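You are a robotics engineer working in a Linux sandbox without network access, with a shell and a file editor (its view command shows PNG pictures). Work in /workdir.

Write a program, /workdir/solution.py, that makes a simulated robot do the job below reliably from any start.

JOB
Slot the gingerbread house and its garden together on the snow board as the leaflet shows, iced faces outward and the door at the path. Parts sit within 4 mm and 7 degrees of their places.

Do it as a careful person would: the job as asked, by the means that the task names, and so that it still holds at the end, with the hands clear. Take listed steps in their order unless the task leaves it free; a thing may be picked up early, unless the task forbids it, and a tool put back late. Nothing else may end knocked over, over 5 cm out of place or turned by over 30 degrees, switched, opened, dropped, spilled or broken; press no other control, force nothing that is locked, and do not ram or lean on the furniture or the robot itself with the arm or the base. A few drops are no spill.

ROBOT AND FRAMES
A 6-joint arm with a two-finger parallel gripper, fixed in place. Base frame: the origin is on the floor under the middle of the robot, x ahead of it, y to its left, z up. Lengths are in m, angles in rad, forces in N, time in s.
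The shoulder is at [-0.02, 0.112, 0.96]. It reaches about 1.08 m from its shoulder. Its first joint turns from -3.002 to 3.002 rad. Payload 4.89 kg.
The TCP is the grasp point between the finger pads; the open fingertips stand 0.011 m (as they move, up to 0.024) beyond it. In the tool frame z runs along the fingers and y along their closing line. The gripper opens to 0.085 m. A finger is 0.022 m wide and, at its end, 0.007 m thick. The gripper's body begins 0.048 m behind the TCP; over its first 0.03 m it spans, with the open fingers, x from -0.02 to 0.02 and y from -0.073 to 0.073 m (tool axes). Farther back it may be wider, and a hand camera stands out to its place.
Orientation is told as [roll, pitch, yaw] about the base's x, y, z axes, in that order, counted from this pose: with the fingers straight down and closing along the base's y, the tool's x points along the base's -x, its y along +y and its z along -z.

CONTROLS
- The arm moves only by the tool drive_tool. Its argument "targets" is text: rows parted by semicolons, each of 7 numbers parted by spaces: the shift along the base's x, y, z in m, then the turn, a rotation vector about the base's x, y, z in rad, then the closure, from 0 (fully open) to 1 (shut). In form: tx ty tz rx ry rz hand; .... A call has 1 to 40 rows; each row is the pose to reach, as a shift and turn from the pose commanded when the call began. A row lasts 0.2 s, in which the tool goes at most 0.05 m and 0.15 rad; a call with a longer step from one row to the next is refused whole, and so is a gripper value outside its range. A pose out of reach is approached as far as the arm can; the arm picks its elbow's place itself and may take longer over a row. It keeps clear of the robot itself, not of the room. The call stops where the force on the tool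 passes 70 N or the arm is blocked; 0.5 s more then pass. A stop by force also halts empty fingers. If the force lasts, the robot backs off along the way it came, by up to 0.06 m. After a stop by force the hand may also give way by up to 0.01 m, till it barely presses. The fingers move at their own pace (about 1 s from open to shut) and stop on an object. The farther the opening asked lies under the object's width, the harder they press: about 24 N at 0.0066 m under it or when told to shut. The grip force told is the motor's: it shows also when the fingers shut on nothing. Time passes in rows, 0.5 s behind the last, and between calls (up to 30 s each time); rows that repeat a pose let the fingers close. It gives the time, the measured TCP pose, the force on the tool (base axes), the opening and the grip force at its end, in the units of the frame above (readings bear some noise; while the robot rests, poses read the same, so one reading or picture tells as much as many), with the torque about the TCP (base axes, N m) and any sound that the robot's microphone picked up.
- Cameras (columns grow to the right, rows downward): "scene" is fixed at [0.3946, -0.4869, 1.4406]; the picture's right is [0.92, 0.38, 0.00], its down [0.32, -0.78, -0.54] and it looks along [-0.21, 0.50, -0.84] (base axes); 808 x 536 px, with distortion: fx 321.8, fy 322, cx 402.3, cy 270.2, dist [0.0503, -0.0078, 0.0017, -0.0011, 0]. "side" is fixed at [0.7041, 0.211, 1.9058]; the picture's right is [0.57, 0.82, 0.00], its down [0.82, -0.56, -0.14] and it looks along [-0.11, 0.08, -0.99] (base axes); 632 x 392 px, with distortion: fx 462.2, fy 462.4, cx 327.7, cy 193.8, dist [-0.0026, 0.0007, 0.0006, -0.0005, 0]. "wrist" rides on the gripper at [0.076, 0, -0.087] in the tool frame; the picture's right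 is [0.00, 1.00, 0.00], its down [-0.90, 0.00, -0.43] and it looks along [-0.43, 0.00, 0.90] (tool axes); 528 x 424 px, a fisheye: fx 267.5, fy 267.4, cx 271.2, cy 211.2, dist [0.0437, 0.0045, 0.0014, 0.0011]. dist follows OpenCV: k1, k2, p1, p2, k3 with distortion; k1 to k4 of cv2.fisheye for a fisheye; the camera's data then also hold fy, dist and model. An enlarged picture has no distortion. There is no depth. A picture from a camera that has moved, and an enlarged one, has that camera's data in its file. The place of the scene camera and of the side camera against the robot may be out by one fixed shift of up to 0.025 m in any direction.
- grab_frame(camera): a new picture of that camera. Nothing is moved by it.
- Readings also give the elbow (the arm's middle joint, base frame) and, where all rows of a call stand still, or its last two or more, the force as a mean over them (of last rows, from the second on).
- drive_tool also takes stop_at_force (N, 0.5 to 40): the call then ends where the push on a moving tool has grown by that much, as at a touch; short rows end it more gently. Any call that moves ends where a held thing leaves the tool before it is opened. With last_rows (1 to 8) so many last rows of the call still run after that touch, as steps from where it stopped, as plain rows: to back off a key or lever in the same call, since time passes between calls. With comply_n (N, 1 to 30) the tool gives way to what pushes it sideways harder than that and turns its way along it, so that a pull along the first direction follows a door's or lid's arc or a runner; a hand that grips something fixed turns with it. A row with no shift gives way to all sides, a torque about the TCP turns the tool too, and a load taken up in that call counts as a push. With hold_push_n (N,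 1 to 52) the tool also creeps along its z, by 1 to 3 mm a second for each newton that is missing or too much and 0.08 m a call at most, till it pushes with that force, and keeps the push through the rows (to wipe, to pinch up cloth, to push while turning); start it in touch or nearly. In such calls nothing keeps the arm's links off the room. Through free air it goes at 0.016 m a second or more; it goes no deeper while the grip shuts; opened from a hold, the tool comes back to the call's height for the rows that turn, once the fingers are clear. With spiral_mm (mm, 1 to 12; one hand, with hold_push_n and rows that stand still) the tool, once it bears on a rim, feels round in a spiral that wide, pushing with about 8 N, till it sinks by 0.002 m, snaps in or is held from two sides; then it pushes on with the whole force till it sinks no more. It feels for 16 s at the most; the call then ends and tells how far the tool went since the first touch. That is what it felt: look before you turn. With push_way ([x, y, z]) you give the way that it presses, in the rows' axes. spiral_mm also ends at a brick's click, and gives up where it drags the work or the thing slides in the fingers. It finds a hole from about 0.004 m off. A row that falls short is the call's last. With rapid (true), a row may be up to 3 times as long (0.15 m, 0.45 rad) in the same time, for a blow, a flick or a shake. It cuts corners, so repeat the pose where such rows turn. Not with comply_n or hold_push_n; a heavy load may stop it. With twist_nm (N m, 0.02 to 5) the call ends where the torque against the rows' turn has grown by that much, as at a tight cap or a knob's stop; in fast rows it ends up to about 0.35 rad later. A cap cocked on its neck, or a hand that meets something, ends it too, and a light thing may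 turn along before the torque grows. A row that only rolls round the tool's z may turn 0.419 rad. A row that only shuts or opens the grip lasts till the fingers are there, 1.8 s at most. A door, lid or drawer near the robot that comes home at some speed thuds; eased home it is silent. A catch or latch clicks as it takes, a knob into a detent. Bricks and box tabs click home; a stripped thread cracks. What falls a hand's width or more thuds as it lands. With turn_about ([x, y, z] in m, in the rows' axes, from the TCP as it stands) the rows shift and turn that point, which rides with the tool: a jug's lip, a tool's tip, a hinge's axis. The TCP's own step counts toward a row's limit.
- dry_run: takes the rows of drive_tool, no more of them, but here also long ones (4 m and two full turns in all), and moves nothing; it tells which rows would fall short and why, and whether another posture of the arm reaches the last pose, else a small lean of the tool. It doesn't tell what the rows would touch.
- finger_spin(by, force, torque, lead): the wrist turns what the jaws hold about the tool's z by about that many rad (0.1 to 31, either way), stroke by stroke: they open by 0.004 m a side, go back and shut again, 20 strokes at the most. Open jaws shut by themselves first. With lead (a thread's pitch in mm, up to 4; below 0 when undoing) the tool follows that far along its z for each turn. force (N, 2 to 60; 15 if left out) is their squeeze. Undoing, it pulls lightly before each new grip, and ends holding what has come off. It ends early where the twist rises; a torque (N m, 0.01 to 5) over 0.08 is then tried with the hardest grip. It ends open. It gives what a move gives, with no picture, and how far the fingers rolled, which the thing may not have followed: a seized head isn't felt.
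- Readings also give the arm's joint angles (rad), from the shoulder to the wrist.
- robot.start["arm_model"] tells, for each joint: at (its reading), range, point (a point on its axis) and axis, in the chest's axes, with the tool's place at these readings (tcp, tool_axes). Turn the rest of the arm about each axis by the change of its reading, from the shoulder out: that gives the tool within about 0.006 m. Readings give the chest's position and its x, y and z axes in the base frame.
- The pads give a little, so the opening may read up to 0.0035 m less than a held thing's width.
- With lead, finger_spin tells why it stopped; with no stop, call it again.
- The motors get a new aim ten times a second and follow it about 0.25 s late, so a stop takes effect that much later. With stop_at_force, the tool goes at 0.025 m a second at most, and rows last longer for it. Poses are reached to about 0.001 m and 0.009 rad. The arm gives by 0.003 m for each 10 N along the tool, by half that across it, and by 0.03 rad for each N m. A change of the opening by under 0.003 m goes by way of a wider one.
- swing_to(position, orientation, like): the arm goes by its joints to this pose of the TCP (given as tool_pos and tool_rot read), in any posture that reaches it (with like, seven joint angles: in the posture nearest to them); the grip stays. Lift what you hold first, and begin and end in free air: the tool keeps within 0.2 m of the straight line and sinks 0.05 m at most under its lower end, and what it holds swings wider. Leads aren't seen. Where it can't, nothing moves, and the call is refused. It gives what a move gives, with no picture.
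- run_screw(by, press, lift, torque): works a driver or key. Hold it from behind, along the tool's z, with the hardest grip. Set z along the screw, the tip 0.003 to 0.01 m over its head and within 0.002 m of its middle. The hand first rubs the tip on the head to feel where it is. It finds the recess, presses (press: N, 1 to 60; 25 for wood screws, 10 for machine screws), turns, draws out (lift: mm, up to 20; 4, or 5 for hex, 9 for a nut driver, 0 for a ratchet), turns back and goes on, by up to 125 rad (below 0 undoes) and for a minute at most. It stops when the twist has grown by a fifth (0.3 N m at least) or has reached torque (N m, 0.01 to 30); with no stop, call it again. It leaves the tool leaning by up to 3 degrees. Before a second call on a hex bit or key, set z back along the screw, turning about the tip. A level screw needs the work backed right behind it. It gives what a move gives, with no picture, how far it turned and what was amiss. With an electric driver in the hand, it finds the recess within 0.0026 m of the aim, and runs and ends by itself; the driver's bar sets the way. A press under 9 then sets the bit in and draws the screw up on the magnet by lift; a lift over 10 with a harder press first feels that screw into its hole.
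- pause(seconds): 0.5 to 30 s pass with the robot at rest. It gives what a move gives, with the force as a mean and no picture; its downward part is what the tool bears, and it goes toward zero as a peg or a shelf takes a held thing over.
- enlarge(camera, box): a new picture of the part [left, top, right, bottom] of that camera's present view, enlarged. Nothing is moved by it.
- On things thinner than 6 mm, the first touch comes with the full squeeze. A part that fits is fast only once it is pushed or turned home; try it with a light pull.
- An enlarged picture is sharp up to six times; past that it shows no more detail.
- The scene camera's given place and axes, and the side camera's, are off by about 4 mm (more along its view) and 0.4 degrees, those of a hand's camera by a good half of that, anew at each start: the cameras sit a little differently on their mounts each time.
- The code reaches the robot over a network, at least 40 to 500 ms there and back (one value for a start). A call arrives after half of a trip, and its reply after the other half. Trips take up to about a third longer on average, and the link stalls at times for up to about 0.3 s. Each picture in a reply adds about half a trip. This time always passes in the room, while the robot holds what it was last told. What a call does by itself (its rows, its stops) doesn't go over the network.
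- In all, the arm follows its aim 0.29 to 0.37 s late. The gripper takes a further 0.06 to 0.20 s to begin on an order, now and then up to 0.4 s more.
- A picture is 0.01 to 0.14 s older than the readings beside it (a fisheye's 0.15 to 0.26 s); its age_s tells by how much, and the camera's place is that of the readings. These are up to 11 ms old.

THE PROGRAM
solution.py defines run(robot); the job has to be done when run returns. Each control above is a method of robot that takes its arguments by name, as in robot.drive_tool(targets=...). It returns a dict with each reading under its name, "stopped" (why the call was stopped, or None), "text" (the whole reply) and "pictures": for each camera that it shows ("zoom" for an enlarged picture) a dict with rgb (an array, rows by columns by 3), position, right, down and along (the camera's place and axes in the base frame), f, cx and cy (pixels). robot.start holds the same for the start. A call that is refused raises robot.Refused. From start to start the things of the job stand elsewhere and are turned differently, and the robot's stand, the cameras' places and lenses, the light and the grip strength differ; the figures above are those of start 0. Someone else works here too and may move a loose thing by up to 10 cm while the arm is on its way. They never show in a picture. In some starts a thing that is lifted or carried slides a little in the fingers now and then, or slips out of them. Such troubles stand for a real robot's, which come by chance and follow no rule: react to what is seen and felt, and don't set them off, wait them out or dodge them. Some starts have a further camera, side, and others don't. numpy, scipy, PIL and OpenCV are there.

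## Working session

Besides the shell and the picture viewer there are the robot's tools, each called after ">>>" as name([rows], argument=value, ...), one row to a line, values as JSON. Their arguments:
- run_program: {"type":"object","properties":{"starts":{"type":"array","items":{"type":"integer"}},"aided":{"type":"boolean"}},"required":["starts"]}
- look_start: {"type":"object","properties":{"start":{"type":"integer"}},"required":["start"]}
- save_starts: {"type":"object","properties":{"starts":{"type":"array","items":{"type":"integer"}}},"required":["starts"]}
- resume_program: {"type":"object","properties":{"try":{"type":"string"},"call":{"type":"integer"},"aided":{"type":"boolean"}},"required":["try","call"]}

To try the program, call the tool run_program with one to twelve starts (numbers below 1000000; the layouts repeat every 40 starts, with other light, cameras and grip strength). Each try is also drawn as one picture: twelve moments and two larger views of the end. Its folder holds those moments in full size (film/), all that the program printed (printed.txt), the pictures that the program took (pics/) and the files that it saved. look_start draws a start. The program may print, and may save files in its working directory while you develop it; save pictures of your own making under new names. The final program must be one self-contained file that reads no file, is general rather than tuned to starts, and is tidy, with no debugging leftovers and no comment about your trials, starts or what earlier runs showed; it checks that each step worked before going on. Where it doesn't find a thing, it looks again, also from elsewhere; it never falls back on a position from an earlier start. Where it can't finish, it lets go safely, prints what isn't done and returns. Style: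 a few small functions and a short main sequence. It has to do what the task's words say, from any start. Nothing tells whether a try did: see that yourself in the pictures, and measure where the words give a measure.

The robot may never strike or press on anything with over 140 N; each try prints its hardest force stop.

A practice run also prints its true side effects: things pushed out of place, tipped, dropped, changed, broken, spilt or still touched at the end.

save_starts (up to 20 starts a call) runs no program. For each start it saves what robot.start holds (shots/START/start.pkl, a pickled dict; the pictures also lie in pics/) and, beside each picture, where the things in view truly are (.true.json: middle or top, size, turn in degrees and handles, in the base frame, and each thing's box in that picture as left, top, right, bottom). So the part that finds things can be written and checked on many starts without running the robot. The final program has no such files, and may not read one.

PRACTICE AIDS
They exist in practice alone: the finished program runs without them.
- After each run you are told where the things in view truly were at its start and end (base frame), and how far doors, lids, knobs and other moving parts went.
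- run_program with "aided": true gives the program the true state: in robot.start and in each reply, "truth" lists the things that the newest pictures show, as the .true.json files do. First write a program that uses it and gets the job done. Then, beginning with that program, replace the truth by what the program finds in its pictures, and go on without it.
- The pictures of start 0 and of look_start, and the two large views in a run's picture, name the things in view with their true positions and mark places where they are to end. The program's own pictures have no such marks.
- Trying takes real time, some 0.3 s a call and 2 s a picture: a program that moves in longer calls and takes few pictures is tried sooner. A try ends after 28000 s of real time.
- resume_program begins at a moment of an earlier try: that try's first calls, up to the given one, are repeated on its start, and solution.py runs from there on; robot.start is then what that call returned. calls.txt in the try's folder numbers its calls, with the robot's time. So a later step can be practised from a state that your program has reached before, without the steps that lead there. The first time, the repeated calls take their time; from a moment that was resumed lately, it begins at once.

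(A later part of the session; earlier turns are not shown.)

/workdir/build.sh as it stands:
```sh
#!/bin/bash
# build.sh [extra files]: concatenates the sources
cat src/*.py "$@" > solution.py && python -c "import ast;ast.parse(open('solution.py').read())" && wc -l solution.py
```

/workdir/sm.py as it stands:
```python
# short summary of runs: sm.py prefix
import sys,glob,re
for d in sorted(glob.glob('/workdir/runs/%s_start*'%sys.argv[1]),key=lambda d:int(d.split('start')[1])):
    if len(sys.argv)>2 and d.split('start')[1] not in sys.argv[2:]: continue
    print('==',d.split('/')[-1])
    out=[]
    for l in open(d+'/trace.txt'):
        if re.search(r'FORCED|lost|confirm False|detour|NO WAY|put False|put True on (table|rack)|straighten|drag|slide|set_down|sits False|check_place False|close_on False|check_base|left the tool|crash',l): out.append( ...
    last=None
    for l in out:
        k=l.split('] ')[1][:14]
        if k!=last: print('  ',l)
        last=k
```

>>> run_program(starts=[88,89,90,91,92,93,94,95,97,98])

```text
start 88: the program ran to its end; ended at 968 s after 524 calls; force stops 0; side effects: none; picture: runs/036_start88/film.png
truly, at the start (base frame, m): gingerbread side wall middle [0.62, 0.62, 0.782], turned -103.0 degrees; gingerbread door gable middle [0.669, 0.609, 0.801], turned -103.0 degrees; gingerbread roof panel middle [0.702, 0.825, 0.752], turned -53.0 degrees; gingerbread fence middle [0.523, 0.642, 0.767], turned -103.0 degrees; forked fir half middle [0.572, 0.631, 0.783], turned -103.0 degrees; red lollipop middle [0.428, 0.402, 0.746], turned -87.0 degrees; gingerbread side wall middle [0.663, 0.072, 0.782], turned -79.0 degrees; gingerbread window gable middle [0.712, 0.082, 0.801], turned -79.0 degrees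; gingerbread roof panel middle [0.596, -0.134, 0.752], turned -175.0 degrees; gingerbread fence middle [0.565, 0.052, 0.767], turned -79.0 degrees; pointed fir half middle [0.614, 0.062, 0.785], turned -79.0 degrees; red lollipop middle [0.446, -0.065, 0.746], turned 19.0 degrees; peppermint stick middle [0.438, 0.029, 0.754], turned -25.0 degrees; wooden rest middle [0.438, 0.029, 0.747], turned -25.0 degrees; biscuit rack middle [0.638, 0.067, 0.748], turned -79.0 degrees
truly, at the end (base frame, m): gingerbread side wall middle [0.624, 0.414, 0.782], turned 180.0 degrees; gingerbread door gable middle [0.577, 0.372, 0.812], turned -90.0 degrees; gingerbread roof panel middle [0.624, 0.416, 0.841], turned 90.0 degrees; gingerbread fence middle [0.508, 0.447, 0.767], turned -90.0 degrees; forked fir half middle [0.58, 0.253, 0.783], turned -90.0 degrees; red lollipop middle [0.508, 0.399, 0.772], turned 15.0 degrees; gingerbread side wall middle [0.624, 0.33, 0.782], turned 0.0 degrees; gingerbread window gable middle [0.671, 0.372, 0.812], turned 90.0 degrees; gingerbread roof panel middle [0.625, 0.328, 0.841], turned -90.0 degrees; gingerbread fence middle [0.508, 0.296, 0.767], turned -90.0 degrees; pointed fir half middle [0.58, 0.253, 0.796], turned 0.0 degrees; red lollipop middle [0.508, 0.346, 0.772], turned 74.0 degrees; peppermint stick middle [0.624, 0.372, 0.874], turned -90.0 degrees; grooved snow board middle [0.59, 0.35, 0.748], turned -90.0 degrees; wooden rest middle [0.437, 0.029, 0.747], turned -25.0 degrees; biscuit rack middle [0.638, 0.067, 0.748], turned -79.0 degrees

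start 89: the program ran to its end; ended at 856 s after 461 calls; force stops 0; side effects: none; picture: runs/036_start89/film.png
truly, at the start (base frame, m): gingerbread side wall middle [0.668, 0.509, 0.782], turned -82.0 degrees; gingerbread door gable middle [0.717, 0.515, 0.801], turned -82.0 degrees; gingerbread roof panel middle [0.508, 0.733, 0.752], turned 128.0 degrees; gingerbread fence middle [0.569, 0.495, 0.767], turned -82.0 degrees; forked fir half middle [0.618, 0.502, 0.783], turned -82.0 degrees; red lollipop middle [0.741, 0.273, 0.746], turned 177.0 degrees; gingerbread side wall middle [0.658, -0.017, 0.782], turned -75.0 degrees; gingerbread window gable middle [0.707, -0.004, 0.801], turned -75.0 degrees; gingerbread roof panel middle [0.636, -0.24, 0.752], turned 158.0 degrees; gingerbread fence middle [0.562, -0.042, 0.767], turned -75.0 degrees; pointed fir half middle [0.61, -0.03, 0.785], turned -75.0 degrees; red lollipop middle [0.446, 0.273, 0.746], turned -170.0 degrees; peppermint stick middle [0.477, -0.083, 0.754], turned -15.0 degrees; wooden rest middle [0.477, -0.083, 0.747], turned -16.0 degrees; biscuit rack middle [0.634, -0.023, 0.748], turned -75.0 degrees
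truly, at the end (base frame, m): gingerbread side wall middle [0.624, 0.314, 0.782], turned -180.0 degrees; gingerbread door gable middle [0.577, 0.272, 0.812], turned -90.0 degrees; gingerbread roof panel middle [0.623, 0.316, 0.841], turned 90.0 degrees; gingerbread fence middle [0.508, 0.347, 0.767], turned -90.0 degrees; forked fir half middle [0.58, 0.154, 0.783], turned -90.0 degrees; red lollipop middle [0.508, 0.246, 0.772], turned 166.0 degrees; gingerbread side wall middle [0.624, 0.23, 0.782], turned 0.0 degrees; gingerbread window gable middle [0.671, 0.272, 0.812], turned 90.0 degrees; gingerbread roof panel middle [0.624, 0.228, 0.841], turned -90.0 degrees; gingerbread fence middle [0.508, 0.197, 0.767], turned -90.0 degrees; pointed fir half middle [0.58, 0.154, 0.796], turned 0.0 degrees; red lollipop middle [0.508, 0.299, 0.773], turned 166.0 degrees; peppermint stick middle [0.624, 0.272, 0.874], turned -90.0 degrees; grooved snow board middle [0.59, 0.25, 0.748], turned -90.0 degrees; biscuit rack middle [0.634, -0.023, 0.748], turned -75.0 degrees; wooden rest middle [0.476, -0.083, 0.747], turned -16.0 degrees

start 90: the program ran to its end; ended at 1088 s after 521 calls; force stops 0; side effects: none; picture: runs/036_start90/film.png
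truly, at the start (base frame, m): gingerbread side wall middle [0.599, 0.538, 0.782], turned -82.0 degrees; gingerbread door gable middle [0.648, 0.545, 0.801], turned -82.0 degrees; gingerbread roof panel middle [0.622, 0.743, 0.752], turned -167.0 degrees; gingerbread fence middle [0.5, 0.523, 0.767], turned -82.0 degrees; forked fir half middle [0.549, 0.53, 0.783], turned -82.0 degrees; red lollipop middle [0.746, 0.423, 0.746], turned 142.0 degrees; gingerbread side wall middle [0.622, 0.006, 0.782], turned -91.0 degrees; gingerbread window gable middle [0.672, 0.005, 0.801], turned -91.0 degrees; gingerbread roof panel middle [0.817, -0.112, 0.752], turned -43.0 degrees; gingerbread fence middle [0.522, 0.008, 0.767], turned -91.0 degrees; pointed fir half middle [0.572, 0.007, 0.785], turned -91.0 degrees; red lollipop middle [0.778, 0.296, 0.746], turned 51.0 degrees; peppermint stick middle [0.577, -0.145, 0.754], turned 13.0 degrees; biscuit rack middle [0.597, 0.006, 0.748], turned -91.0 degrees; wooden rest middle [0.577, -0.145, 0.747], turned 13.0 degrees; grooved snow board middle [0.64, 0.25, 0.748], turned -90.0 degrees
truly, at the end (base frame, m): gingerbread side wall middle [0.673, 0.314, 0.782], turned -180.0 degrees; gingerbread door gable middle [0.627, 0.272, 0.812], turned -90.0 degrees; gingerbread roof panel middle [0.673, 0.316, 0.841], turned 90.0 degrees; gingerbread fence middle [0.558, 0.346, 0.767], turned -90.0 degrees; forked fir half middle [0.63, 0.153, 0.783], turned -90.0 degrees; red lollipop middle [0.559, 0.297, 0.773], turned 135.0 degrees; gingerbread side wall middle [0.674, 0.23, 0.782], turned 0.0 degrees; gingerbread window gable middle [0.721, 0.272, 0.812], turned 90.0 degrees; gingerbread roof panel middle [0.673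, 0.228, 0.841], turned -90.0 degrees; gingerbread fence middle [0.558, 0.198, 0.767], turned -90.0 degrees; pointed fir half middle [0.629, 0.153, 0.796], turned -180.0 degrees; red lollipop middle [0.559, 0.246, 0.773], turned 61.0 degrees; peppermint stick middle [0.673, 0.272, 0.874], turned -90.0 degrees; grooved snow board middle [0.64, 0.25, 0.748], turned -90.0 degrees; biscuit rack middle [0.597, 0.006, 0.748], turned -91.0 degrees; wooden rest middle [0.577, -0.145, 0.747], turned 12.0 degrees

start 91: the program ran to its end; ended at 944 s after 448 calls; force stops 0; side effects: none; picture: runs/036_start91/film.png
truly, at the start (base frame, m): gingerbread side wall middle [0.641, 0.432, 0.782], turned -88.0 degrees; gingerbread door gable middle [0.691, 0.433, 0.801], turned -88.0 degrees; gingerbread roof panel middle [0.689, 0.622, 0.752], turned 92.0 degrees; gingerbread fence middle [0.541, 0.429, 0.767], turned -88.0 degrees; forked fir half middle [0.591, 0.431, 0.783], turned -88.0 degrees; red lollipop middle [0.775, 0.429, 0.746], turned -105.0 degrees; gingerbread side wall middle [0.727, -0.077, 0.782], turned -89.0 degrees; gingerbread window gable middle [0.777, -0.077, 0.801], turned -89.0 degrees; gingerbread roof panel middle [0.758, -0.291, 0.752], turned -56.0 degrees; gingerbread fence middle [0.627, -0.078, 0.767], turned -89.0 degrees; pointed fir half middle [0.677, -0.077, 0.785], turned -89.0 degrees; red lollipop middle [0.546, -0.208, 0.746], turned -60.0 degrees; peppermint stick middle [0.532, -0.12, 0.754], turned 26.0 degrees; wooden rest middle [0.532, -0.12, 0.747], turned 26.0 degrees; biscuit rack middle [0.702, -0.077, 0.748], turned -89.0 degrees
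truly, at the end (base frame, m): gingerbread side wall middle [0.674, 0.264, 0.782], turned 180.0 degrees; gingerbread door gable middle [0.627, 0.222, 0.812], turned -90.0 degrees; gingerbread roof panel middle [0.674, 0.266, 0.841], turned 90.0 degrees; gingerbread fence middle [0.558, 0.296, 0.767], turned -90.0 degrees; forked fir half middle [0.63, 0.103, 0.783], turned -90.0 degrees; red lollipop middle [0.559, 0.249, 0.772], turned 164.0 degrees; gingerbread side wall middle [0.674, 0.18, 0.782], turned 0.0 degrees; gingerbread window gable middle [0.721, 0.222, 0.812], turned 90.0 degrees; gingerbread roof panel middle [0.673, 0.178, 0.841], turned -90.0 degrees; gingerbread fence middle [0.558, 0.147, 0.767], turned -90.0 degrees; pointed fir half middle [0.63, 0.102, 0.796], turned 0.0 degrees; red lollipop middle [0.558, 0.196, 0.772], turned 63.0 degrees; peppermint stick middle [0.674, 0.222, 0.874], turned 90.0 degrees; grooved snow board middle [0.64, 0.2, 0.748], turned -90.0 degrees; biscuit rack middle [0.702, -0.077, 0.748], turned -89.0 degrees; wooden rest middle [0.533, -0.12, 0.747], turned 26.0 degrees

start 92: the program ran to its end; ended at 1004 s after 555 calls; force stops 0; side effects: none; picture: runs/036_start92/film.png
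truly, at the start (base frame, m): gingerbread side wall middle [0.73, 0.549, 0.782], turned -87.0 degrees; gingerbread door gable middle [0.78, 0.551, 0.801], turned -87.0 degrees; gingerbread roof panel middle [0.677, 0.742, 0.752], turned -78.0 degrees; gingerbread fence middle [0.63, 0.544, 0.767], turned -87.0 degrees; forked fir half middle [0.68, 0.546, 0.783], turned -87.0 degrees; red lollipop middle [0.584, 0.259, 0.746], turned -161.0 degrees; gingerbread side wall middle [0.75, 0.057, 0.782], turned -90.0 degrees; gingerbread window gable middle [0.8, 0.057, 0.801], turned -90.0 degrees; gingerbread roof panel middle [0.763, -0.143, 0.752], turned 76.0 degrees; gingerbread fence middle [0.65, 0.057, 0.767], turned -90.0 degrees; pointed fir half middle [0.7, 0.057, 0.785], turned -90.0 degrees; red lollipop middle [0.949, 0.127, 0.746], turned -91.0 degrees; peppermint stick middle [0.623, -0.112, 0.754], turned 1.0 degrees; wooden rest middle [0.623, -0.112, 0.747], turned 0.0 degrees; biscuit rack middle [0.725, 0.057, 0.748], turned -90.0 degrees
truly, at the end (base frame, m): gingerbread side wall middle [0.774, 0.364, 0.782], turned -180.0 degrees; gingerbread door gable middle [0.727, 0.322, 0.812], turned -90.0 degrees; gingerbread roof panel middle [0.773, 0.366, 0.841], turned 90.0 degrees; gingerbread fence middle [0.658, 0.397, 0.767], turned -90.0 degrees; forked fir half middle [0.73, 0.204, 0.783], turned -90.0 degrees; red lollipop middle [0.659, 0.349, 0.772], turned 165.0 degrees; gingerbread side wall middle [0.774, 0.28, 0.782], turned 0.0 degrees; gingerbread window gable middle [0.821, 0.323, 0.812], turned 90.0 degrees; gingerbread roof panel middle [0.773, 0.279, 0.841], turned -90.0 degrees; gingerbread fence middle [0.658, 0.248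, 0.767], turned -90.0 degrees; pointed fir half middle [0.729, 0.204, 0.796], turned 0.0 degrees; red lollipop middle [0.659, 0.297, 0.772], turned 178.0 degrees; peppermint stick middle [0.772, 0.322, 0.874], turned -90.0 degrees; grooved snow board middle [0.74, 0.3, 0.748], turned -90.0 degrees; biscuit rack middle [0.725, 0.057, 0.748], turned -90.0 degrees; biscuit rack middle [0.705, 0.548, 0.748], turned -87.0 degrees

start 93: the program ran to its end; ended at 1184 s after 527 calls; force stops 0; side effects: none; picture: runs/036_start93/film.png
truly, at the start (base frame, m): gingerbread side wall middle [0.745, 0.515, 0.782], turned -95.0 degrees; gingerbread door gable middle [0.794, 0.511, 0.801], turned -95.0 degrees; gingerbread roof panel middle [0.796, 0.717, 0.752], turned 110.0 degrees; gingerbread fence middle [0.645, 0.524, 0.767], turned -95.0 degrees; forked fir half middle [0.695, 0.52, 0.783], turned -95.0 degrees; red lollipop middle [0.577, 0.504, 0.746], turned -57.0 degrees; gingerbread side wall middle [0.791, 0.001, 0.782], turned -88.0 degrees; gingerbread window gable middle [0.84, 0.003, 0.801], turned -88.0 degrees; gingerbread roof panel middle [0.828, -0.209, 0.752], turned -162.0 degrees; gingerbread fence middle [0.691, -0.004, 0.767], turned -88.0 degrees; pointed fir half middle [0.741, -0.001, 0.785], turned -88.0 degrees; red lollipop middle [0.57, 0.123, 0.746], turned 178.0 degrees; peppermint stick middle [0.689, -0.198, 0.754], turned -27.0 degrees; wooden rest middle [0.689, -0.198, 0.747], turned -28.0 degrees; biscuit rack middle [0.766, 0.0, 0.748], turned -88.0 degrees
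truly, at the end (base frame, m): gingerbread side wall middle [0.774, 0.314, 0.782], turned -180.0 degrees; gingerbread door gable middle [0.726, 0.271, 0.812], turned -90.0 degrees; gingerbread roof panel middle [0.772, 0.315, 0.841], turned 90.0 degrees; gingerbread fence middle [0.658, 0.347, 0.767], turned -90.0 degrees; forked fir half middle [0.73, 0.152, 0.783], turned -90.0 degrees; red lollipop middle [0.659, 0.299, 0.772], turned 60.0 degrees; gingerbread side wall middle [0.773, 0.23, 0.782], turned 0.0 degrees; gingerbread window gable middle [0.82, 0.272, 0.812], turned 90.0 degrees; gingerbread roof panel middle [0.774, 0.228, 0.841], turned -90.0 degrees; gingerbread fence middle [0.658, 0.197, 0.767], turned -90.0 degrees; pointed fir half middle [0.73, 0.152, 0.796], turned 0.0 degrees; red lollipop middle [0.657, 0.246, 0.772], turned -179.0 degrees; peppermint stick middle [0.774, 0.271, 0.874], turned -90.0 degrees; grooved snow board middle [0.74, 0.25, 0.748], turned -90.0 degrees; biscuit rack middle [0.766, 0.0, 0.748], turned -88.0 degrees; biscuit rack middle [0.72, 0.518, 0.748], turned -95.0 degrees

start 94: the program ran to its end; ended at 848 s after 436 calls; force stops 0; side effects: none; picture: runs/036_start94/film.png
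truly, at the start (base frame, m): gingerbread side wall middle [0.579, 0.548, 0.782], turned -95.0 degrees; gingerbread door gable middle [0.629, 0.543, 0.801], turned -95.0 degrees; gingerbread roof panel middle [0.532, 0.75, 0.752], turned 118.0 degrees; gingerbread fence middle [0.479, 0.557, 0.767], turned -95.0 degrees; forked fir half middle [0.529, 0.552, 0.783], turned -95.0 degrees; red lollipop middle [0.395, 0.474, 0.746], turned 67.0 degrees; gingerbread side wall middle [0.542, 0.055, 0.782], turned -90.0 degrees; gingerbread window gable middle [0.592, 0.055, 0.801], turned -90.0 degrees; gingerbread roof panel middle [0.718, -0.141, 0.752], turned 95.0 degrees; gingerbread fence middle [0.442, 0.054, 0.767], turned -90.0 degrees; pointed fir half middle [0.492, 0.055, 0.785], turned -90.0 degrees; red lollipop middle [0.548, -0.073, 0.746], turned -60.0 degrees; peppermint stick middle [0.456, -0.124, 0.754], turned -8.0 degrees; biscuit rack middle [0.554, 0.55, 0.748], turned -95.0 degrees; grooved snow board middle [0.59, 0.3, 0.748], turned -90.0 degrees
truly, at the end (base frame, m): gingerbread side wall middle [0.624, 0.364, 0.782], turned -180.0 degrees; gingerbread door gable middle [0.577, 0.321, 0.812], turned -90.0 degrees; gingerbread roof panel middle [0.623, 0.366, 0.841], turned 90.0 degrees; gingerbread fence middle [0.508, 0.396, 0.767], turned -90.0 degrees; forked fir half middle [0.58, 0.202, 0.783], turned -90.0 degrees; red lollipop middle [0.508, 0.348, 0.772], turned 76.0 degrees; gingerbread side wall middle [0.624, 0.28, 0.782], turned 0.0 degrees; gingerbread window gable middle [0.671, 0.322, 0.812], turned 90.0 degrees; gingerbread roof panel middle [0.625, 0.278, 0.841], turned -90.0 degrees; gingerbread fence middle [0.508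, 0.247, 0.767], turned -90.0 degrees; pointed fir half middle [0.58, 0.202, 0.796], turned 0.0 degrees; red lollipop middle [0.509, 0.295, 0.772], turned 58.0 degrees; peppermint stick middle [0.624, 0.322, 0.874], turned -90.0 degrees; grooved snow board middle [0.59, 0.3, 0.748], turned -90.0 degrees; biscuit rack middle [0.517, 0.055, 0.748], turned -90.0 degrees; biscuit rack middle [0.554, 0.55, 0.748], turned -95.0 degrees

start 95: the program ran to its end; ended at 862 s after 462 calls; force stops 0; side effects: none; picture: runs/036_start95/film.png
truly, at the start (base frame, m): gingerbread side wall middle [0.774, 0.499, 0.782], turned -96.0 degrees; gingerbread door gable middle [0.823, 0.493, 0.801], turned -96.0 degrees; gingerbread roof panel middle [0.851, 0.695, 0.752], turned 47.0 degrees; gingerbread fence middle [0.674, 0.51, 0.767], turned -96.0 degrees; forked fir half middle [0.724, 0.505, 0.783], turned -96.0 degrees; red lollipop middle [0.57, 0.523, 0.746], turned 134.0 degrees; gingerbread side wall middle [0.807, -0.016, 0.782], turned -99.0 degrees; gingerbread window gable middle [0.857, -0.024, 0.801], turned -99.0 degrees; gingerbread roof panel middle [0.767, -0.184, 0.752], turned 101.0 degrees; gingerbread fence middle [0.708, -0.001, 0.767], turned -99.0 degrees; pointed fir half middle [0.758, -0.009, 0.785], turned -99.0 degrees; red lollipop middle [0.596, 0.046, 0.746], turned 52.0 degrees; peppermint stick middle [0.619, -0.171, 0.754], turned -30.0 degrees
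truly, at the end (base frame, m): gingerbread side wall middle [0.773, 0.314, 0.782], turned -180.0 degrees; gingerbread door gable middle [0.726, 0.272, 0.812], turned -90.0 degrees; gingerbread roof panel middle [0.774, 0.316, 0.841], turned 90.0 degrees; gingerbread fence middle [0.658, 0.347, 0.767], turned -90.0 degrees; forked fir half middle [0.73, 0.153, 0.783], turned -90.0 degrees; red lollipop middle [0.66, 0.297, 0.772], turned 132.0 degrees; gingerbread side wall middle [0.773, 0.23, 0.782], turned 0.0 degrees; gingerbread window gable middle [0.821, 0.272, 0.812], turned 90.0 degrees; gingerbread roof panel middle [0.774, 0.228, 0.841], turned -90.0 degrees; gingerbread fence middle [0.658, 0.197, 0.767], turned -90.0 degrees; pointed fir half middle [0.73, 0.153, 0.796], turned -180.0 degrees; red lollipop middle [0.659, 0.246, 0.773], turned 59.0 degrees; peppermint stick middle [0.774, 0.272, 0.874], turned -90.0 degrees; grooved snow board middle [0.74, 0.25, 0.748], turned -90.0 degrees; biscuit rack middle [0.782, -0.012, 0.748], turned -99.0 degrees; biscuit rack middle [0.749, 0.502, 0.748], turned -96.0 degrees

start 97: the program ran to its end; ended at 1020 s after 504 calls; force stops 0; side effects: none; picture: runs/036_start97/film.png
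truly, at the start (base frame, m): gingerbread side wall middle [0.748, 0.427, 0.782], turned -87.0 degrees; gingerbread door gable middle [0.797, 0.43, 0.801], turned -87.0 degrees; gingerbread roof panel middle [0.807, 0.61, 0.752], turned -104.0 degrees; gingerbread fence middle [0.648, 0.421, 0.767], turned -87.0 degrees; forked fir half middle [0.698, 0.424, 0.783], turned -87.0 degrees; red lollipop middle [0.716, 0.344, 0.753], turned 70.0 degrees; gingerbread side wall middle [0.734, -0.083, 0.782], turned -91.0 degrees; gingerbread window gable middle [0.784, -0.084, 0.801], turned -91.0 degrees; gingerbread roof panel middle [0.782, -0.297, 0.752], turned 149.0 degrees; gingerbread fence middle [0.634, -0.08, 0.767], turned -91.0 degrees; pointed fir half middle [0.684, -0.082, 0.785], turned -91.0 degrees; red lollipop middle [0.882, 0.072, 0.746], turned 70.0 degrees; peppermint stick middle [0.589, -0.263, 0.754], turned 15.0 degrees; biscuit rack middle [0.723, 0.425, 0.748], turned -87.0 degrees; grooved snow board middle [0.74, 0.15, 0.748], turned -90.0 degrees
truly, at the end (base frame, m): gingerbread side wall middle [0.774, 0.214, 0.782], turned 180.0 degrees; gingerbread door gable middle [0.727, 0.172, 0.812], turned -90.0 degrees; gingerbread roof panel middle [0.774, 0.216, 0.841], turned 90.0 degrees; gingerbread fence middle [0.658, 0.246, 0.767], turned -90.0 degrees; forked fir half middle [0.73, 0.053, 0.783], turned -90.0 degrees; red lollipop middle [0.659, 0.197, 0.773], turned -13.0 degrees; gingerbread side wall middle [0.774, 0.13, 0.782], turned 0.0 degrees; gingerbread window gable middle [0.821, 0.172, 0.812], turned 90.0 degrees; gingerbread roof panel middle [0.774, 0.128, 0.841], turned -90.0 degrees; gingerbread fence middle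 [0.658, 0.097, 0.767], turned -90.0 degrees; pointed fir half middle [0.73, 0.054, 0.796], turned -180.0 degrees; red lollipop middle [0.658, 0.144, 0.772], turned 54.0 degrees; peppermint stick middle [0.774, 0.172, 0.874], turned 90.0 degrees; grooved snow board middle [0.74, 0.15, 0.748], turned -90.0 degrees; biscuit rack middle [0.709, -0.082, 0.748], turned -91.0 degrees; biscuit rack middle [0.723, 0.426, 0.748], turned -87.0 degrees

start 98: the program ran to its end; ended at 1253 s after 590 calls; force stops 0; side effects: none; picture: runs/036_start98/film.png
truly, at the start (base frame, m): gingerbread side wall middle [0.742, 0.493, 0.782], turned -85.0 degrees; gingerbread door gable middle [0.792, 0.497, 0.801], turned -85.0 degrees; gingerbread roof panel middle [0.726, 0.691, 0.752], turned 74.0 degrees; gingerbread fence middle [0.642, 0.485, 0.767], turned -85.0 degrees; forked fir half middle [0.692, 0.489, 0.783], turned -85.0 degrees; red lollipop middle [0.897, 0.493, 0.746], turned -152.0 degrees; gingerbread side wall middle [0.758, 0.009, 0.782], turned -93.0 degrees; gingerbread window gable middle [0.808, 0.006, 0.801], turned -93.0 degrees; gingerbread roof panel middle [0.745, -0.251, 0.752], turned 94.0 degrees; gingerbread fence middle [0.659, 0.015, 0.767], turned -93.0 degrees; pointed fir half middle [0.708, 0.012, 0.785], turned -93.0 degrees; red lollipop middle [0.987, -0.024, 0.746], turned -159.0 degrees; peppermint stick middle [0.567, -0.045, 0.754], turned 6.0 degrees; grooved snow board middle [0.74, 0.25, 0.748], turned -90.0 degrees; wooden rest middle [0.567, -0.045, 0.747], turned 5.0 degrees; biscuit rack middle [0.733, 0.01, 0.748], turned -93.0 degrees
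truly, at the end (base frame, m): gingerbread side wall middle [0.774, 0.314, 0.782], turned 180.0 degrees; gingerbread door gable middle [0.726, 0.273, 0.812], turned -90.0 degrees; gingerbread roof panel middle [0.773, 0.317, 0.841], turned 90.0 degrees; gingerbread fence middle [0.658, 0.348, 0.767], turned -90.0 degrees; forked fir half middle [0.73, 0.154, 0.783], turned -90.0 degrees; red lollipop middle [0.657, 0.298, 0.773], turned -151.0 degrees; gingerbread side wall middle [0.774, 0.23, 0.782], turned 0.0 degrees; gingerbread window gable middle [0.821, 0.273, 0.812], turned 90.0 degrees; gingerbread roof panel middle [0.774, 0.229, 0.841], turned -90.0 degrees; gingerbread fence middle [0.658, 0.198, 0.767], turned -90.0 degrees; pointed fir half middle [0.73, 0.154, 0.796], turned 180.0 degrees; red lollipop middle [0.658, 0.246, 0.772], turned 7.0 degrees; peppermint stick middle [0.774, 0.273, 0.874], turned -90.0 degrees; grooved snow board middle [0.74, 0.25, 0.748], turned -90.0 degrees; biscuit rack middle [0.733, 0.01, 0.748], turned -93.0 degrees; wooden rest middle [0.568, -0.045, 0.747], turned 5.0 degrees
```

```bash
cd /workdir; python sm.py 036 | cut -c1-130
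```

```text
== 036_start88
   [157 t293] detour roof [702.4 825.8 743.4] yaw -52.3: lean 38>38 cpu 2.1
   [181 t333] put True on table
   [381 t714] sits False [ 3.21 -2.07  0.4 ] [2.9  4.49 0.  ]
   [393 t735] straighten held thing True
== 036_start89
== 036_start90
   [139 t283] drive_tool STOPPED row 6: the held thing left the tool; the commande [] [-0.3, 0.3, -0.8]
   [157 t330] lost found door gable [647.8 544.5 801.4] yaw -81.9 z-axis [-0.99 -0.14 -0.  ] y-axis [-0. -0.  1.]  cpu 9
   [375 t774] sits False [-0.19  3.36  0.25] [-4.72 -0.26  0.  ]
   [383 t795] straighten held thing True
== 036_start91
== 036_start92
   [165 t297] detour roof [676.9 742.9 743.6] yaw -77.9: lean 22>22 cpu 1.5
   [193 t344] put True on table
   [393 t704] sits False [-2.91  0.83  0.41] [-1.16 -4.07 -0.  ]
   [395 t708] sits False [-3.07  0.63  0.54] [-0.88 -4.28 -0.  ]
   [403 t724] straighten held thing True
   [445 t804] sits False [-2.6   1.37  0.62] [-1.92 -3.61 -0.  ]
   [457 t826] straighten held thing True
== 036_start93
   [251 t541] drive_tool STOPPED row 6: the held thing left the tool; the commande [] [-0.2, -0.4, -1.0]
   [268 t588] lost found forked fir [694.5 518.8 783.9] yaw -95.6 z-axis [-1.   0.1 -0. ] y-axis [-0.  0.  1.]  cpu 11
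   [346 t752] drive_tool STOPPED row 15: the held thing left the tool; the command [] [1.1, 0.6, 0.5]
   [363 t817] lost found lollipop [576.5 363.2 749.7] yaw -82.3 z-axis [ 0.13 -0.98  0.16] y-axis [0.99 0.13 0.  ]  cpu 36
   [392 t887] sits False [-0.69 -3.7   0.39] [ 5.17 -0.96 -0.  ]
   [408 t930] straighten held thing True
== 036_start94
== 036_start95
== 036_start97
   [310 t609] detour lollipop [732.4 338.2 748.9] yaw -17.7: NONE cpu 1.8
   [322 t647] set_down held thing
   [340 t694] lost found lollipop [584.6 151.2 749.9] yaw -116.4 z-axis [-0.44 -0.88  0.16] y-axis [ 0.9  -0.44  0.  ]  cpu 14
   [400 t812] sits False [-0.37  3.63  0.42] [-5.07 -0.52 -0.  ]
   [412 t836] straighten held thing True
== 036_start98
   [341 t670] sits False [-0.24 -3.07  0.3 ] [ 4.3  -0.34  0.  ]
   [343 t675] straighten held thing False
   [385 t760] drive_tool STOPPED row 15: the held thing left the tool; the command [] [-1.2, 0.1, -0.5]
   [435 t969] lost found lollipop [931.1 353.4 749.9] yaw 87.2 z-axis [0.05 0.99 0.16] y-axis [-1.    0.05  0.  ]  cpu 114
   [435 t969] detour lollipop [931.1 353.4 749.9] yaw 87.2: lean 15>15 cpu 0.5
   [461 t1014] put True on table
```

```bash
cd /workdir; sed -i "s/^_FORCE, _FORCE_COUNT, _EARLY = .*/_FORCE, _FORCE_COUNT, _EARLY = _ALL, 4, 0.15/" dev.py; ./build.sh dev.py; grep -n "^_FORCE" solution.py
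```

```text
1967 solution.py
1833:_FORCE, _FORCE_COUNT, _EARLY = _ALL, 4, 0.15
```

>>> run_program(starts=[99,100,101,102,103,104], aided=true)

```text
start 99: the program ran to its end; ended at 1137 s after 604 calls; force stops 0; side effects: none; picture: runs/037_start99/film.png
truly, at the start (base frame, m): gingerbread side wall middle [0.65, 0.443, 0.782], turned -90.0 degrees; gingerbread door gable middle [0.7, 0.443, 0.801], turned -90.0 degrees; gingerbread roof panel middle [0.705, 0.662, 0.752], turned 164.0 degrees; gingerbread fence middle [0.55, 0.443, 0.767], turned -90.0 degrees; forked fir half middle [0.6, 0.443, 0.783], turned -90.0 degrees; red lollipop middle [0.488, 0.529, 0.746], turned -116.0 degrees; gingerbread side wall middle [0.672, -0.039, 0.782], turned -89.0 degrees; gingerbread window gable middle [0.722, -0.038, 0.801], turned -89.0 degrees; gingerbread roof panel middle [0.714, -0.285, 0.752], turned -113.0 degrees; gingerbread fence middle [0.572, -0.041, 0.767], turned -89.0 degrees; pointed fir half middle [0.622, -0.04, 0.785], turned -89.0 degrees; red lollipop middle [0.478, 0.016, 0.746], turned 164.0 degrees; peppermint stick middle [0.543, -0.194, 0.754], turned -7.0 degrees; biscuit rack middle [0.625, 0.443, 0.748], turned -90.0 degrees
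truly, at the end (base frame, m): gingerbread side wall middle [0.674, 0.264, 0.782], turned 180.0 degrees; gingerbread door gable middle [0.627, 0.222, 0.812], turned -90.0 degrees; gingerbread roof panel middle [0.673, 0.266, 0.841], turned 90.0 degrees; gingerbread fence middle [0.558, 0.297, 0.767], turned 90.0 degrees; forked fir half middle [0.63, 0.103, 0.783], turned -90.0 degrees; red lollipop middle [0.558, 0.248, 0.772], turned 164.0 degrees; gingerbread side wall middle [0.674, 0.18, 0.782], turned 0.0 degrees; gingerbread window gable middle [0.721, 0.222, 0.812], turned 90.0 degrees; gingerbread roof panel middle [0.673, 0.178, 0.841], turned -90.0 degrees; gingerbread fence middle [0.558, 0.147, 0.767], turned -90.0 degrees; pointed fir half middle [0.63, 0.103, 0.796], turned -180.0 degrees; red lollipop middle [0.558, 0.196, 0.772], turned 166.0 degrees; peppermint stick middle [0.674, 0.222, 0.874], turned 90.0 degrees; grooved snow board middle [0.64, 0.2, 0.748], turned -90.0 degrees; biscuit rack middle [0.647, -0.04, 0.748], turned -89.0 degrees; biscuit rack middle [0.625, 0.443, 0.748], turned -90.0 degrees

start 100: the program ran to its end; ended at 1376 s after 616 calls; force stops 0; side effects: none; picture: runs/037_start100/film.png
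truly, at the start (base frame, m): gingerbread side wall middle [0.747, 0.462, 0.782], turned -94.0 degrees; gingerbread door gable middle [0.796, 0.458, 0.801], turned -94.0 degrees; gingerbread roof panel middle [0.8, 0.648, 0.752], turned -79.0 degrees; gingerbread fence middle [0.647, 0.47, 0.767], turned -94.0 degrees; forked fir half middle [0.697, 0.466, 0.783], turned -94.0 degrees; red lollipop middle [0.872, 0.489, 0.746], turned 14.0 degrees; gingerbread side wall middle [0.793, -0.042, 0.782], turned -93.0 degrees; gingerbread window gable middle [0.843, -0.045, 0.801], turned -93.0 degrees; gingerbread roof panel middle [0.886, -0.275, 0.752], turned 18.0 degrees; gingerbread fence middle [0.693, -0.036, 0.767], turned -93.0 degrees; pointed fir half middle [0.743, -0.039, 0.785], turned -93.0 degrees; red lollipop middle [0.659, -0.18, 0.746], turned 125.0 degrees; peppermint stick middle [0.747, -0.254, 0.754], turned -7.0 degrees
truly, at the end (base frame, m): gingerbread side wall middle [0.824, 0.264, 0.782], turned -180.0 degrees; gingerbread door gable middle [0.777, 0.222, 0.812], turned -90.0 degrees; gingerbread roof panel middle [0.825, 0.266, 0.841], turned 90.0 degrees; gingerbread fence middle [0.708, 0.297, 0.767], turned -90.0 degrees; forked fir half middle [0.78, 0.103, 0.783], turned -90.0 degrees; red lollipop middle [0.707, 0.249, 0.772], turned 58.0 degrees; gingerbread side wall middle [0.824, 0.18, 0.782], turned 0.0 degrees; gingerbread window gable middle [0.871, 0.222, 0.812], turned 90.0 degrees; gingerbread roof panel middle [0.825, 0.178, 0.841], turned -90.0 degrees; gingerbread fence middle [0.708, 0.148, 0.767], turned -90.0 degrees; pointed fir half middle [0.78, 0.103, 0.796], turned 180.0 degrees; red lollipop middle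 [0.71, 0.197, 0.772], turned 119.0 degrees; peppermint stick middle [0.824, 0.222, 0.874], turned 90.0 degrees; grooved snow board middle [0.79, 0.2, 0.748], turned -90.0 degrees; biscuit rack middle [0.768, -0.04, 0.748], turned -93.0 degrees; biscuit rack middle [0.722, 0.464, 0.748], turned -94.0 degrees

start 101: the program ran to its end; ended at 1253 s after 626 calls; force stops 0; side effects: none; picture: runs/037_start101/film.png
truly, at the start (base frame, m): gingerbread side wall middle [0.7, 0.543, 0.782], turned -90.0 degrees; gingerbread door gable middle [0.75, 0.543, 0.801], turned -90.0 degrees; gingerbread roof panel middle [0.867, 0.607, 0.752], turned -130.0 degrees; gingerbread fence middle [0.6, 0.543, 0.767], turned -90.0 degrees; forked fir half middle [0.65, 0.543, 0.783], turned -90.0 degrees; red lollipop middle [0.516, 0.286, 0.746], turned -106.0 degrees; gingerbread side wall middle [0.76, 0.04, 0.782], turned -99.0 degrees; gingerbread window gable middle [0.81, 0.033, 0.801], turned -99.0 degrees; gingerbread roof panel middle [0.774, -0.13, 0.752], turned -106.0 degrees; gingerbread fence middle [0.661, 0.055, 0.767], turned -99.0 degrees; pointed fir half middle [0.711, 0.048, 0.785], turned -99.0 degrees; red lollipop middle [0.592, 0.063, 0.746], turned 174.0 degrees; peppermint stick middle [0.547, -0.081, 0.754], turned -7.0 degrees; biscuit rack middle [0.675, 0.543, 0.748], turned -90.0 degrees; grooved snow board middle [0.69, 0.3, 0.748], turned -90.0 degrees
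truly, at the end (base frame, m): gingerbread side wall middle [0.724, 0.364, 0.782], turned -180.0 degrees; gingerbread door gable middle [0.678, 0.322, 0.812], turned -90.0 degrees; gingerbread roof panel middle [0.724, 0.366, 0.841], turned 90.0 degrees; gingerbread fence middle [0.608, 0.397, 0.767], turned -90.0 degrees; forked fir half middle [0.68, 0.204, 0.783], turned -90.0 degrees; red lollipop middle [0.607, 0.347, 0.772], turned 165.0 degrees; gingerbread side wall middle [0.724, 0.28, 0.782], turned 0.0 degrees; gingerbread window gable middle [0.771, 0.322, 0.812], turned 90.0 degrees; gingerbread roof panel middle [0.724, 0.278, 0.841], turned -90.0 degrees; gingerbread fence middle [0.608, 0.247, 0.767], turned -90.0 degrees; pointed fir half middle [0.68, 0.204, 0.796], turned -180.0 degrees; red lollipop middle [0.607, 0.297, 0.773], turned 164.0 degrees; peppermint stick middle [0.724, 0.322, 0.874], turned 90.0 degrees; grooved snow board middle [0.69, 0.3, 0.748], turned -90.0 degrees; biscuit rack middle [0.736, 0.044, 0.748], turned -99.0 degrees; biscuit rack middle [0.675, 0.543, 0.748], turned -90.0 degrees

start 102: the program ran to its end; ended at 1410 s after 631 calls; force stops 0; side effects: none; picture: runs/037_start102/film.png
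truly, at the start (base frame, m): gingerbread side wall middle [0.779, 0.49, 0.782], turned -90.0 degrees; gingerbread door gable middle [0.829, 0.489, 0.801], turned -90.0 degrees; gingerbread roof panel middle [0.804, 0.686, 0.752], turned 95.0 degrees; gingerbread fence middle [0.679, 0.49, 0.767], turned -90.0 degrees; forked fir half middle [0.729, 0.49, 0.783], turned -90.0 degrees; red lollipop middle [0.9, 0.451, 0.746], turned -96.0 degrees; gingerbread side wall middle [0.8, 0.007, 0.782], turned -90.0 degrees; gingerbread window gable middle [0.85, 0.007, 0.801], turned -90.0 degrees; gingerbread roof panel middle [0.852, -0.234, 0.752], turned 155.0 degrees; gingerbread fence middle [0.7, 0.007, 0.767], turned -90.0 degrees; pointed fir half middle [0.75, 0.007, 0.785], turned -90.0 degrees; red lollipop middle [0.946, -0.054, 0.746], turned -4.0 degrees; peppermint stick middle [0.732, -0.155, 0.754], turned -18.0 degrees; wooden rest middle [0.732, -0.155, 0.747], turned -19.0 degrees
truly, at the end (base frame, m): gingerbread side wall middle [0.824, 0.314, 0.782], turned -180.0 degrees; gingerbread door gable middle [0.777, 0.272, 0.812], turned -90.0 degrees; gingerbread roof panel middle [0.823, 0.316, 0.841], turned 90.0 degrees; gingerbread fence middle [0.708, 0.348, 0.767], turned -90.0 degrees; forked fir half middle [0.78, 0.153, 0.783], turned -90.0 degrees; red lollipop middle [0.708, 0.298, 0.772], turned 35.0 degrees; gingerbread side wall middle [0.824, 0.23, 0.782], turned 0.0 degrees; gingerbread window gable middle [0.871, 0.272, 0.812], turned 90.0 degrees; gingerbread roof panel middle [0.824, 0.228, 0.841], turned -90.0 degrees; gingerbread fence middle [0.708, 0.198, 0.767], turned -90.0 degrees; pointed fir half middle [0.78, 0.152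, 0.796], turned -180.0 degrees; red lollipop middle [0.707, 0.246, 0.772], turned 59.0 degrees; peppermint stick middle [0.824, 0.272, 0.874], turned -90.0 degrees; grooved snow board middle [0.79, 0.25, 0.748], turned -90.0 degrees; biscuit rack middle [0.775, 0.007, 0.748], turned -90.0 degrees; leaflet middle [1.046, 0.222, 0.873], turned -93.0 degrees

start 103: the program ran to its end; ended at 1711 s after 816 calls; force stops 0; side effects: none; picture: runs/037_start103/film.png
truly, at the start (base frame, m): gingerbread side wall middle [0.7, 0.393, 0.782], turned -90.0 degrees; gingerbread door gable middle [0.75, 0.393, 0.801], turned -90.0 degrees; gingerbread roof panel middle [0.855, 0.588, 0.752], turned -47.0 degrees; gingerbread fence middle [0.6, 0.393, 0.767], turned -90.0 degrees; forked fir half middle [0.65, 0.393, 0.783], turned -90.0 degrees; red lollipop middle [0.531, 0.215, 0.746], turned 175.0 degrees; gingerbread side wall middle [0.777, -0.098, 0.782], turned -90.0 degrees; gingerbread window gable middle [0.827, -0.098, 0.801], turned -90.0 degrees; gingerbread roof panel middle [0.807, -0.272, 0.752], turned 44.0 degrees; gingerbread fence middle [0.677, -0.097, 0.767], turned -90.0 degrees; pointed fir half middle [0.727, -0.097, 0.785], turned -90.0 degrees; red lollipop middle [0.678, -0.37, 0.746], turned -109.0 degrees; peppermint stick middle [0.574, -0.267, 0.754], turned -2.0 degrees; biscuit rack middle [0.752, -0.097, 0.748], turned -90.0 degrees; wooden rest middle [0.574, -0.267, 0.747], turned -3.0 degrees; grooved snow board middle [0.69, 0.15, 0.748], turned -90.0 degrees
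truly, at the end (base frame, m): gingerbread side wall middle [0.723, 0.214, 0.782], turned -180.0 degrees; gingerbread door gable middle [0.677, 0.172, 0.812], turned -90.0 degrees; gingerbread roof panel middle [0.724, 0.216, 0.841], turned 90.0 degrees; gingerbread fence middle [0.608, 0.247, 0.767], turned -90.0 degrees; forked fir half middle [0.68, 0.053, 0.783], turned -90.0 degrees; red lollipop middle [0.608, 0.198, 0.772], turned 179.0 degrees; gingerbread side wall middle [0.723, 0.13, 0.782], turned 0.0 degrees; gingerbread window gable middle [0.77, 0.172, 0.812], turned 90.0 degrees; gingerbread roof panel middle [0.724, 0.129, 0.841], turned -90.0 degrees; gingerbread fence middle [0.608, 0.096, 0.767], turned -90.0 degrees; pointed fir half middle [0.68, 0.053, 0.796], turned 0.0 degrees; red lollipop middle [0.609, 0.145, 0.773], turned 135.0 degrees; peppermint stick middle [0.724, 0.173, 0.874], turned 90.0 degrees; grooved snow board middle [0.69, 0.15, 0.748], turned -90.0 degrees; biscuit rack middle [0.752, -0.097, 0.748], turned -90.0 degrees; biscuit rack middle [0.675, 0.393, 0.748], turned -90.0 degrees

start 104: the program ran to its end; ended at 1275 s after 582 calls; force stops 0; side effects: none; picture: runs/037_start104/film.png
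truly, at the start (base frame, m): gingerbread side wall middle [0.789, 0.573, 0.782], turned -96.0 degrees; gingerbread door gable middle [0.839, 0.567, 0.801], turned -96.0 degrees; gingerbread roof panel middle [0.748, 0.798, 0.752], turned 28.0 degrees; gingerbread fence middle [0.689, 0.583, 0.767], turned -96.0 degrees; forked fir half middle [0.739, 0.578, 0.783], turned -96.0 degrees; red lollipop middle [0.617, 0.529, 0.746], turned -133.0 degrees; gingerbread side wall middle [0.72, 0.065, 0.782], turned -87.0 degrees; gingerbread window gable middle [0.769, 0.068, 0.801], turned -87.0 degrees; gingerbread roof panel middle [0.761, -0.146, 0.752], turned -139.0 degrees; gingerbread fence middle [0.62, 0.059, 0.767], turned -87.0 degrees; pointed fir half middle [0.67, 0.062, 0.785], turned -87.0 degrees; red lollipop middle [0.563, 0.316, 0.746], turned 169.0 degrees; peppermint stick middle [0.631, -0.1, 0.754], turned 11.0 degrees; wooden rest middle [0.631, -0.1, 0.747], turned 11.0 degrees; biscuit rack middle [0.695, 0.064, 0.748], turned -87.0 degrees
truly, at the end (base frame, m): gingerbread side wall middle [0.773, 0.364, 0.782], turned -180.0 degrees; gingerbread door gable middle [0.727, 0.321, 0.812], turned -90.0 degrees; gingerbread roof panel middle [0.774, 0.365, 0.841], turned 90.0 degrees; gingerbread fence middle [0.689, 0.583, 0.767], turned -96.0 degrees; forked fir half middle [0.739, 0.578, 0.783], turned -96.0 degrees; red lollipop middle [0.617, 0.529, 0.746], turned -133.0 degrees; gingerbread side wall middle [0.774, 0.28, 0.782], turned 0.0 degrees; gingerbread window gable middle [0.82, 0.321, 0.812], turned 90.0 degrees; gingerbread roof panel middle [0.773, 0.278, 0.841], turned -90.0 degrees; gingerbread fence middle [0.62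, 0.059, 0.767], turned -87.0 degrees; pointed fir half middle [0.67, 0.062, 0.785], turned -87.0 degrees; red lollipop middle [0.563, 0.316, 0.746], turned 169.0 degrees; peppermint stick middle [0.724, 0.179, 0.762], turned -93.0 degrees; biscuit rack middle [0.695, 0.064, 0.748], turned -87.0 degrees; grooved snow board middle [0.74, 0.3, 0.748], turned -90.0 degrees; wooden rest middle [0.631, -0.1, 0.747], turned 10.0 degrees
Stopped, because the stick could not be put in its place.
Not done: stick, forked fir, pointed fir, lollipop, lollipop, fence, fence
```

```bash
cd /workdir; python sm.py 037 104 103 | cut -c1-165 | head -60
```

```text
== 037_start103
   [38 t69] drive_tool STOPPED row 6: the held thing left the tool; the commande [] [0.3, -1.2, 0.1]
   [57 t118] lost found wall [702.5 392.8 782.5] yaw -90.0 z-axis [-1.    0.    0.07] y-axis [0.07 0.   1.  ] belief-true [ 0.5 -0.2  0.5] tilt 4 cpu 8
   [132 t260] drive_tool STOPPED row 8: the held thing left the tool; the commande [] [0.3, 0.3, -1.4]
   [150 t307] lost found window gable [774.5 -65.6 759.8] yaw -108.0 z-axis [-0. -0. -1.] y-axis [-0.95  0.31  0.  ] belief-true [-0.5 -0.6  0.8] tilt 90 cpu 8
   [150 t307] detour window gable [774.5 -65.6 759.8] yaw -108.0: lean 0>0 cpu 0.7
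   [173 t348] put True on table
   [221 t451] held thing FORCED DROP door gable [716.9 295.1 943.3]
   [241 t498] lost found door gable [697.7 347.7 760.1] yaw -2.1 z-axis [0. 0. 1.] y-axis [ 0.04  1.   -0.  ] belief-true [-0.3 -0.3  1.1] tilt 90 cpu 9
   [241 t498] detour door gable [697.7 347.7 760.1] yaw -2.1: lean 15>15 cpu 1.4
   [266 t543] put True on table
   [316 t661] drive_tool STOPPED row 11: the held thing left the tool; the command ['heard: thud'] [0.2, 0.2, 0.0]
   [333 t712] lost found roof [549.8 136.6 754.5] yaw -158.6 z-axis [-0.15  0.    0.99] y-axis [ 0.36 -0.93  0.06] belief-true [ 0.4 -0.4 -0.1] tilt 9 cpu 18
   [405 t857] held thing FORCED DROP stick [ 586.7 -229.2  817.6]
   [424 t898] lost found stick [ 653.5 -228.7  747.2] yaw 89.5 z-axis [ 0.01  1.   -0.  ] y-axis [0. 0. 1.] belief-true [-0.5 -0.7  1.2] tilt 90 cpu 5
   [461 t964] check_place False moved [-0.23 -0.    0.02] [-0.   -0.03  0.05] belief-true [ 3.8 -2.1 -0.3] tilt 7
   [466 t973] check_base moved [ 0.13 -0.04  0.  ] [0.   0.   0.04]
   [483 t1015] lost found forked fir [646.1 394.8 784.4] yaw -90.0 z-axis [-0.99  0.   -0.11] y-axis [-0.11  0.    0.99] belief-true [ 0.1 -0.2  0.4] tilt 7 cpu 8
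   [530 t1109] held thing FORCED DROP pointed fir [561.6 100.  885.3]
   [550 t1160] lost found pointed fir [526.9 109.3 781.2] yaw 154.7 z-axis [ 0.43  0.9  -0.01] y-axis [0.   0.01 1.  ] belief-true [-0.1 -0.7  1.2] tilt 0 cpu 8
   [648 t1354] sits False [ 0.08 -4.14  0.92] [5.86 0.11 0.  ] belief-true [-0.6  0.1  1.6] tilt 6
   [662 t1387] straighten held thing True
   [668 t1397] sits False [0.01 3.12 0.56] [-4.35  0.01  0.  ] belief-true [-0.4 -0.1  1.2] tilt 4
   [684 t1436] straighten held thing True
   [704 t1472] held thing FORCED DROP fence [602.1 395.8 854.4]
   [725 t1523] lost found fence [599.4 396.  773.5] yaw 91.1 z-axis [1.   0.02 0.02] y-axis [-0.01 -0.2   0.98] belief-true [-0.6  0.   0.5] tilt 11 cpu 7
== 037_start104
   [42 t79] held thing FORCED DROP wall [771.1 364.6 896.5]
   [61 t122] lost found wall [743.5 355.6 759.5] yaw 121.1 z-axis [-0. -0.  1.] y-axis [-0.86 -0.52 -0.  ] belief-true [ 0.5 -0.4  0.5] tilt 90 cpu 9
   [61 t122] detour wall [743.5 355.6 759.5] yaw 121.1: lean 0>0 cpu 0.5
   [86 t165] put True on table
   [220 t425] held thing FORCED DROP roof [776.  391.3 880.5]
   [243 t492] lost found roof [771.4 403.8 791.4] yaw 90.1 z-axis [0.   0.7  0.72] y-axis [-1.  0.  0.] belief-true [ 0.5 -0.2  0.5] tilt 44 cpu 15
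   [317 t632] held thing FORCED DROP stick [722.9 173.8 929.5]
   [339 t685] lost found stick [723.  177.1 764.4] yaw 178.3 z-axis [-1.    0.03  0.04] y-axis [ 0.04 -0.    1.  ] belief-true [-1.  -1.9  2.4] tilt 90 cpu 7
   [342 t692] check_place False moved [0. 0. 0.] [-0. -0. -0.] belief-true [-1.  -1.9  2.4] tilt 90
   [361 t740] lost found stick [721.8 177.  764.5] yaw 178.0 z-axis [-1.    0.03  0.04] y-axis [ 0.04 -0.    1.  ] belief-true [-2.2 -2.   2.5] tilt 90 cpu 7
   [364 t746] check_place False moved [-0. -0.  0.] [-0. -0.  0.] belief-true [-2.2 -2.   2.5] tilt 90
   [383 t793] lost found stick [722.3 177.7 765.1] yaw 177.4 z-axis [-1.    0.05  0.06] y-axis [ 0.06 -0.    1.  ] belief-true [-1.7 -1.3  3.1] tilt 90 cpu 5
   [386 t799] check_place False moved [0. 0. 0.] [ 0. -0. -0.] belief-true [-1.7 -1.3  3.1] tilt 90
   [405 t846] lost found stick [724.7 177.4 765. ] yaw -1.5 z-axis [ 1.   -0.03 -0.03] y-axis [ 0.03 -0.    1.  ] belief-true [ 0.7 -1.6  3. ] tilt 90 cpu 6
   [408 t853] check_place False moved [0. 0. 0.] [ 0. -0.  0.] belief-true [ 0.7 -1.6  3. ] tilt 90
   [427 t900] lost found stick [724.9 177.4 765. ] yaw -2.2 z-axis [ 1.   -0.04 -0.05] y-axis [ 0.05 -0.    1.  ] belief-true [ 0.9 -1.6  3. ] tilt 90 cpu 6
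   [430 t906] check_place False moved [ 0. -0.  0.] [-0.  0. -0.] belief-true [ 0.9 -1.6  3. ] tilt 90
   [449 t953] lost found stick [723.3 177.3 764.6] yaw -1.6 z-axis [ 1.   -0.03 -0.04] y-axis [ 0.04 -0.    1.  ] belief-true [-0.7 -1.7  2.6] tilt 90 cpu 5
   [452 t960] check_place False moved [-0.  0.  0.] [-0.  0.  0.] belief-true [-0.7 -1.7  2.6] tilt 90
   [471 t1007] lost found stick [721.6 177.1 764.5] yaw 177.9 z-axis [-1.    0.04  0.05] y-axis [ 0.05 -0.    1.  ] belief-true [-2.4 -1.9  2.5] tilt 90 cpu 6
   [474 t1013] check_place False moved [0. 0. 0.] [ 0.  0. -0.] belief-true [-2.4 -1.9  2.5] tilt 90
   [493 t1060] lost found stick [723.1 177.2 764.5] yaw -2.0 z-axis [ 1.   -0.04 -0.05] y-axis [ 0.05 -0.    1.  ] belief-true [-0.9 -1.8  2.5] tilt 90 cpu 5
   [496 t1067] check_place False moved [0. 0. 0.] [-0. -0.  0.] belief-true [-0.9 -1.8  2.5] tilt 90
   [515 t1114] lost found stick [722.6 177.1 764.6] yaw -2.7 z-axis [ 1.   -0.05 -0.06] y-axis [ 0.06 -0.    1.  ] belief-true [-1.4 -1.9  2.6] tilt 90 cpu 5
   [518 t1120] check_place False moved [-0.  0.  0.] [-0. -0.  0.] belief-true [-1.4 -1.9  2.6] tilt 90
   [537 t1166] lost found stick [721.6 177.8 765.4] yaw -3.3 z-axis [ 1.   -0.06 -0.07] y-axis [ 0.07 -0.    1.  ] belief-true [-2.4 -1.2  3.4] tilt 90 cpu 5
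   [540 t1172] check_place False moved [0. 0. 0.] [ 0. -0.  0.] belief-true [-2.4 -1.2  3.4] tilt 90
   [559 t1219] lost found stick [719.7 177.8 765.5] yaw -3.1 z-axis [ 1.   -0.05 -0.07] y-axis [ 0.07 -0.    1.  ] belief-true [-4.3 -1.2  3.5] tilt 90 cpu 6
   [562 t1226] check_place False moved [0. 0. 0.] [ 0. -0. -0.] belief-true [-4.3 -1.2  3.5] tilt 90
   [581 t1272] lost found stick [726.2 177.2 764.7] yaw 178.4 z-axis [-1.    0.03  0.04] y-axis [ 0.04 -0.    1.  ] belief-true [ 2.2 -1.8  2.7] tilt 90 cpu 6
```

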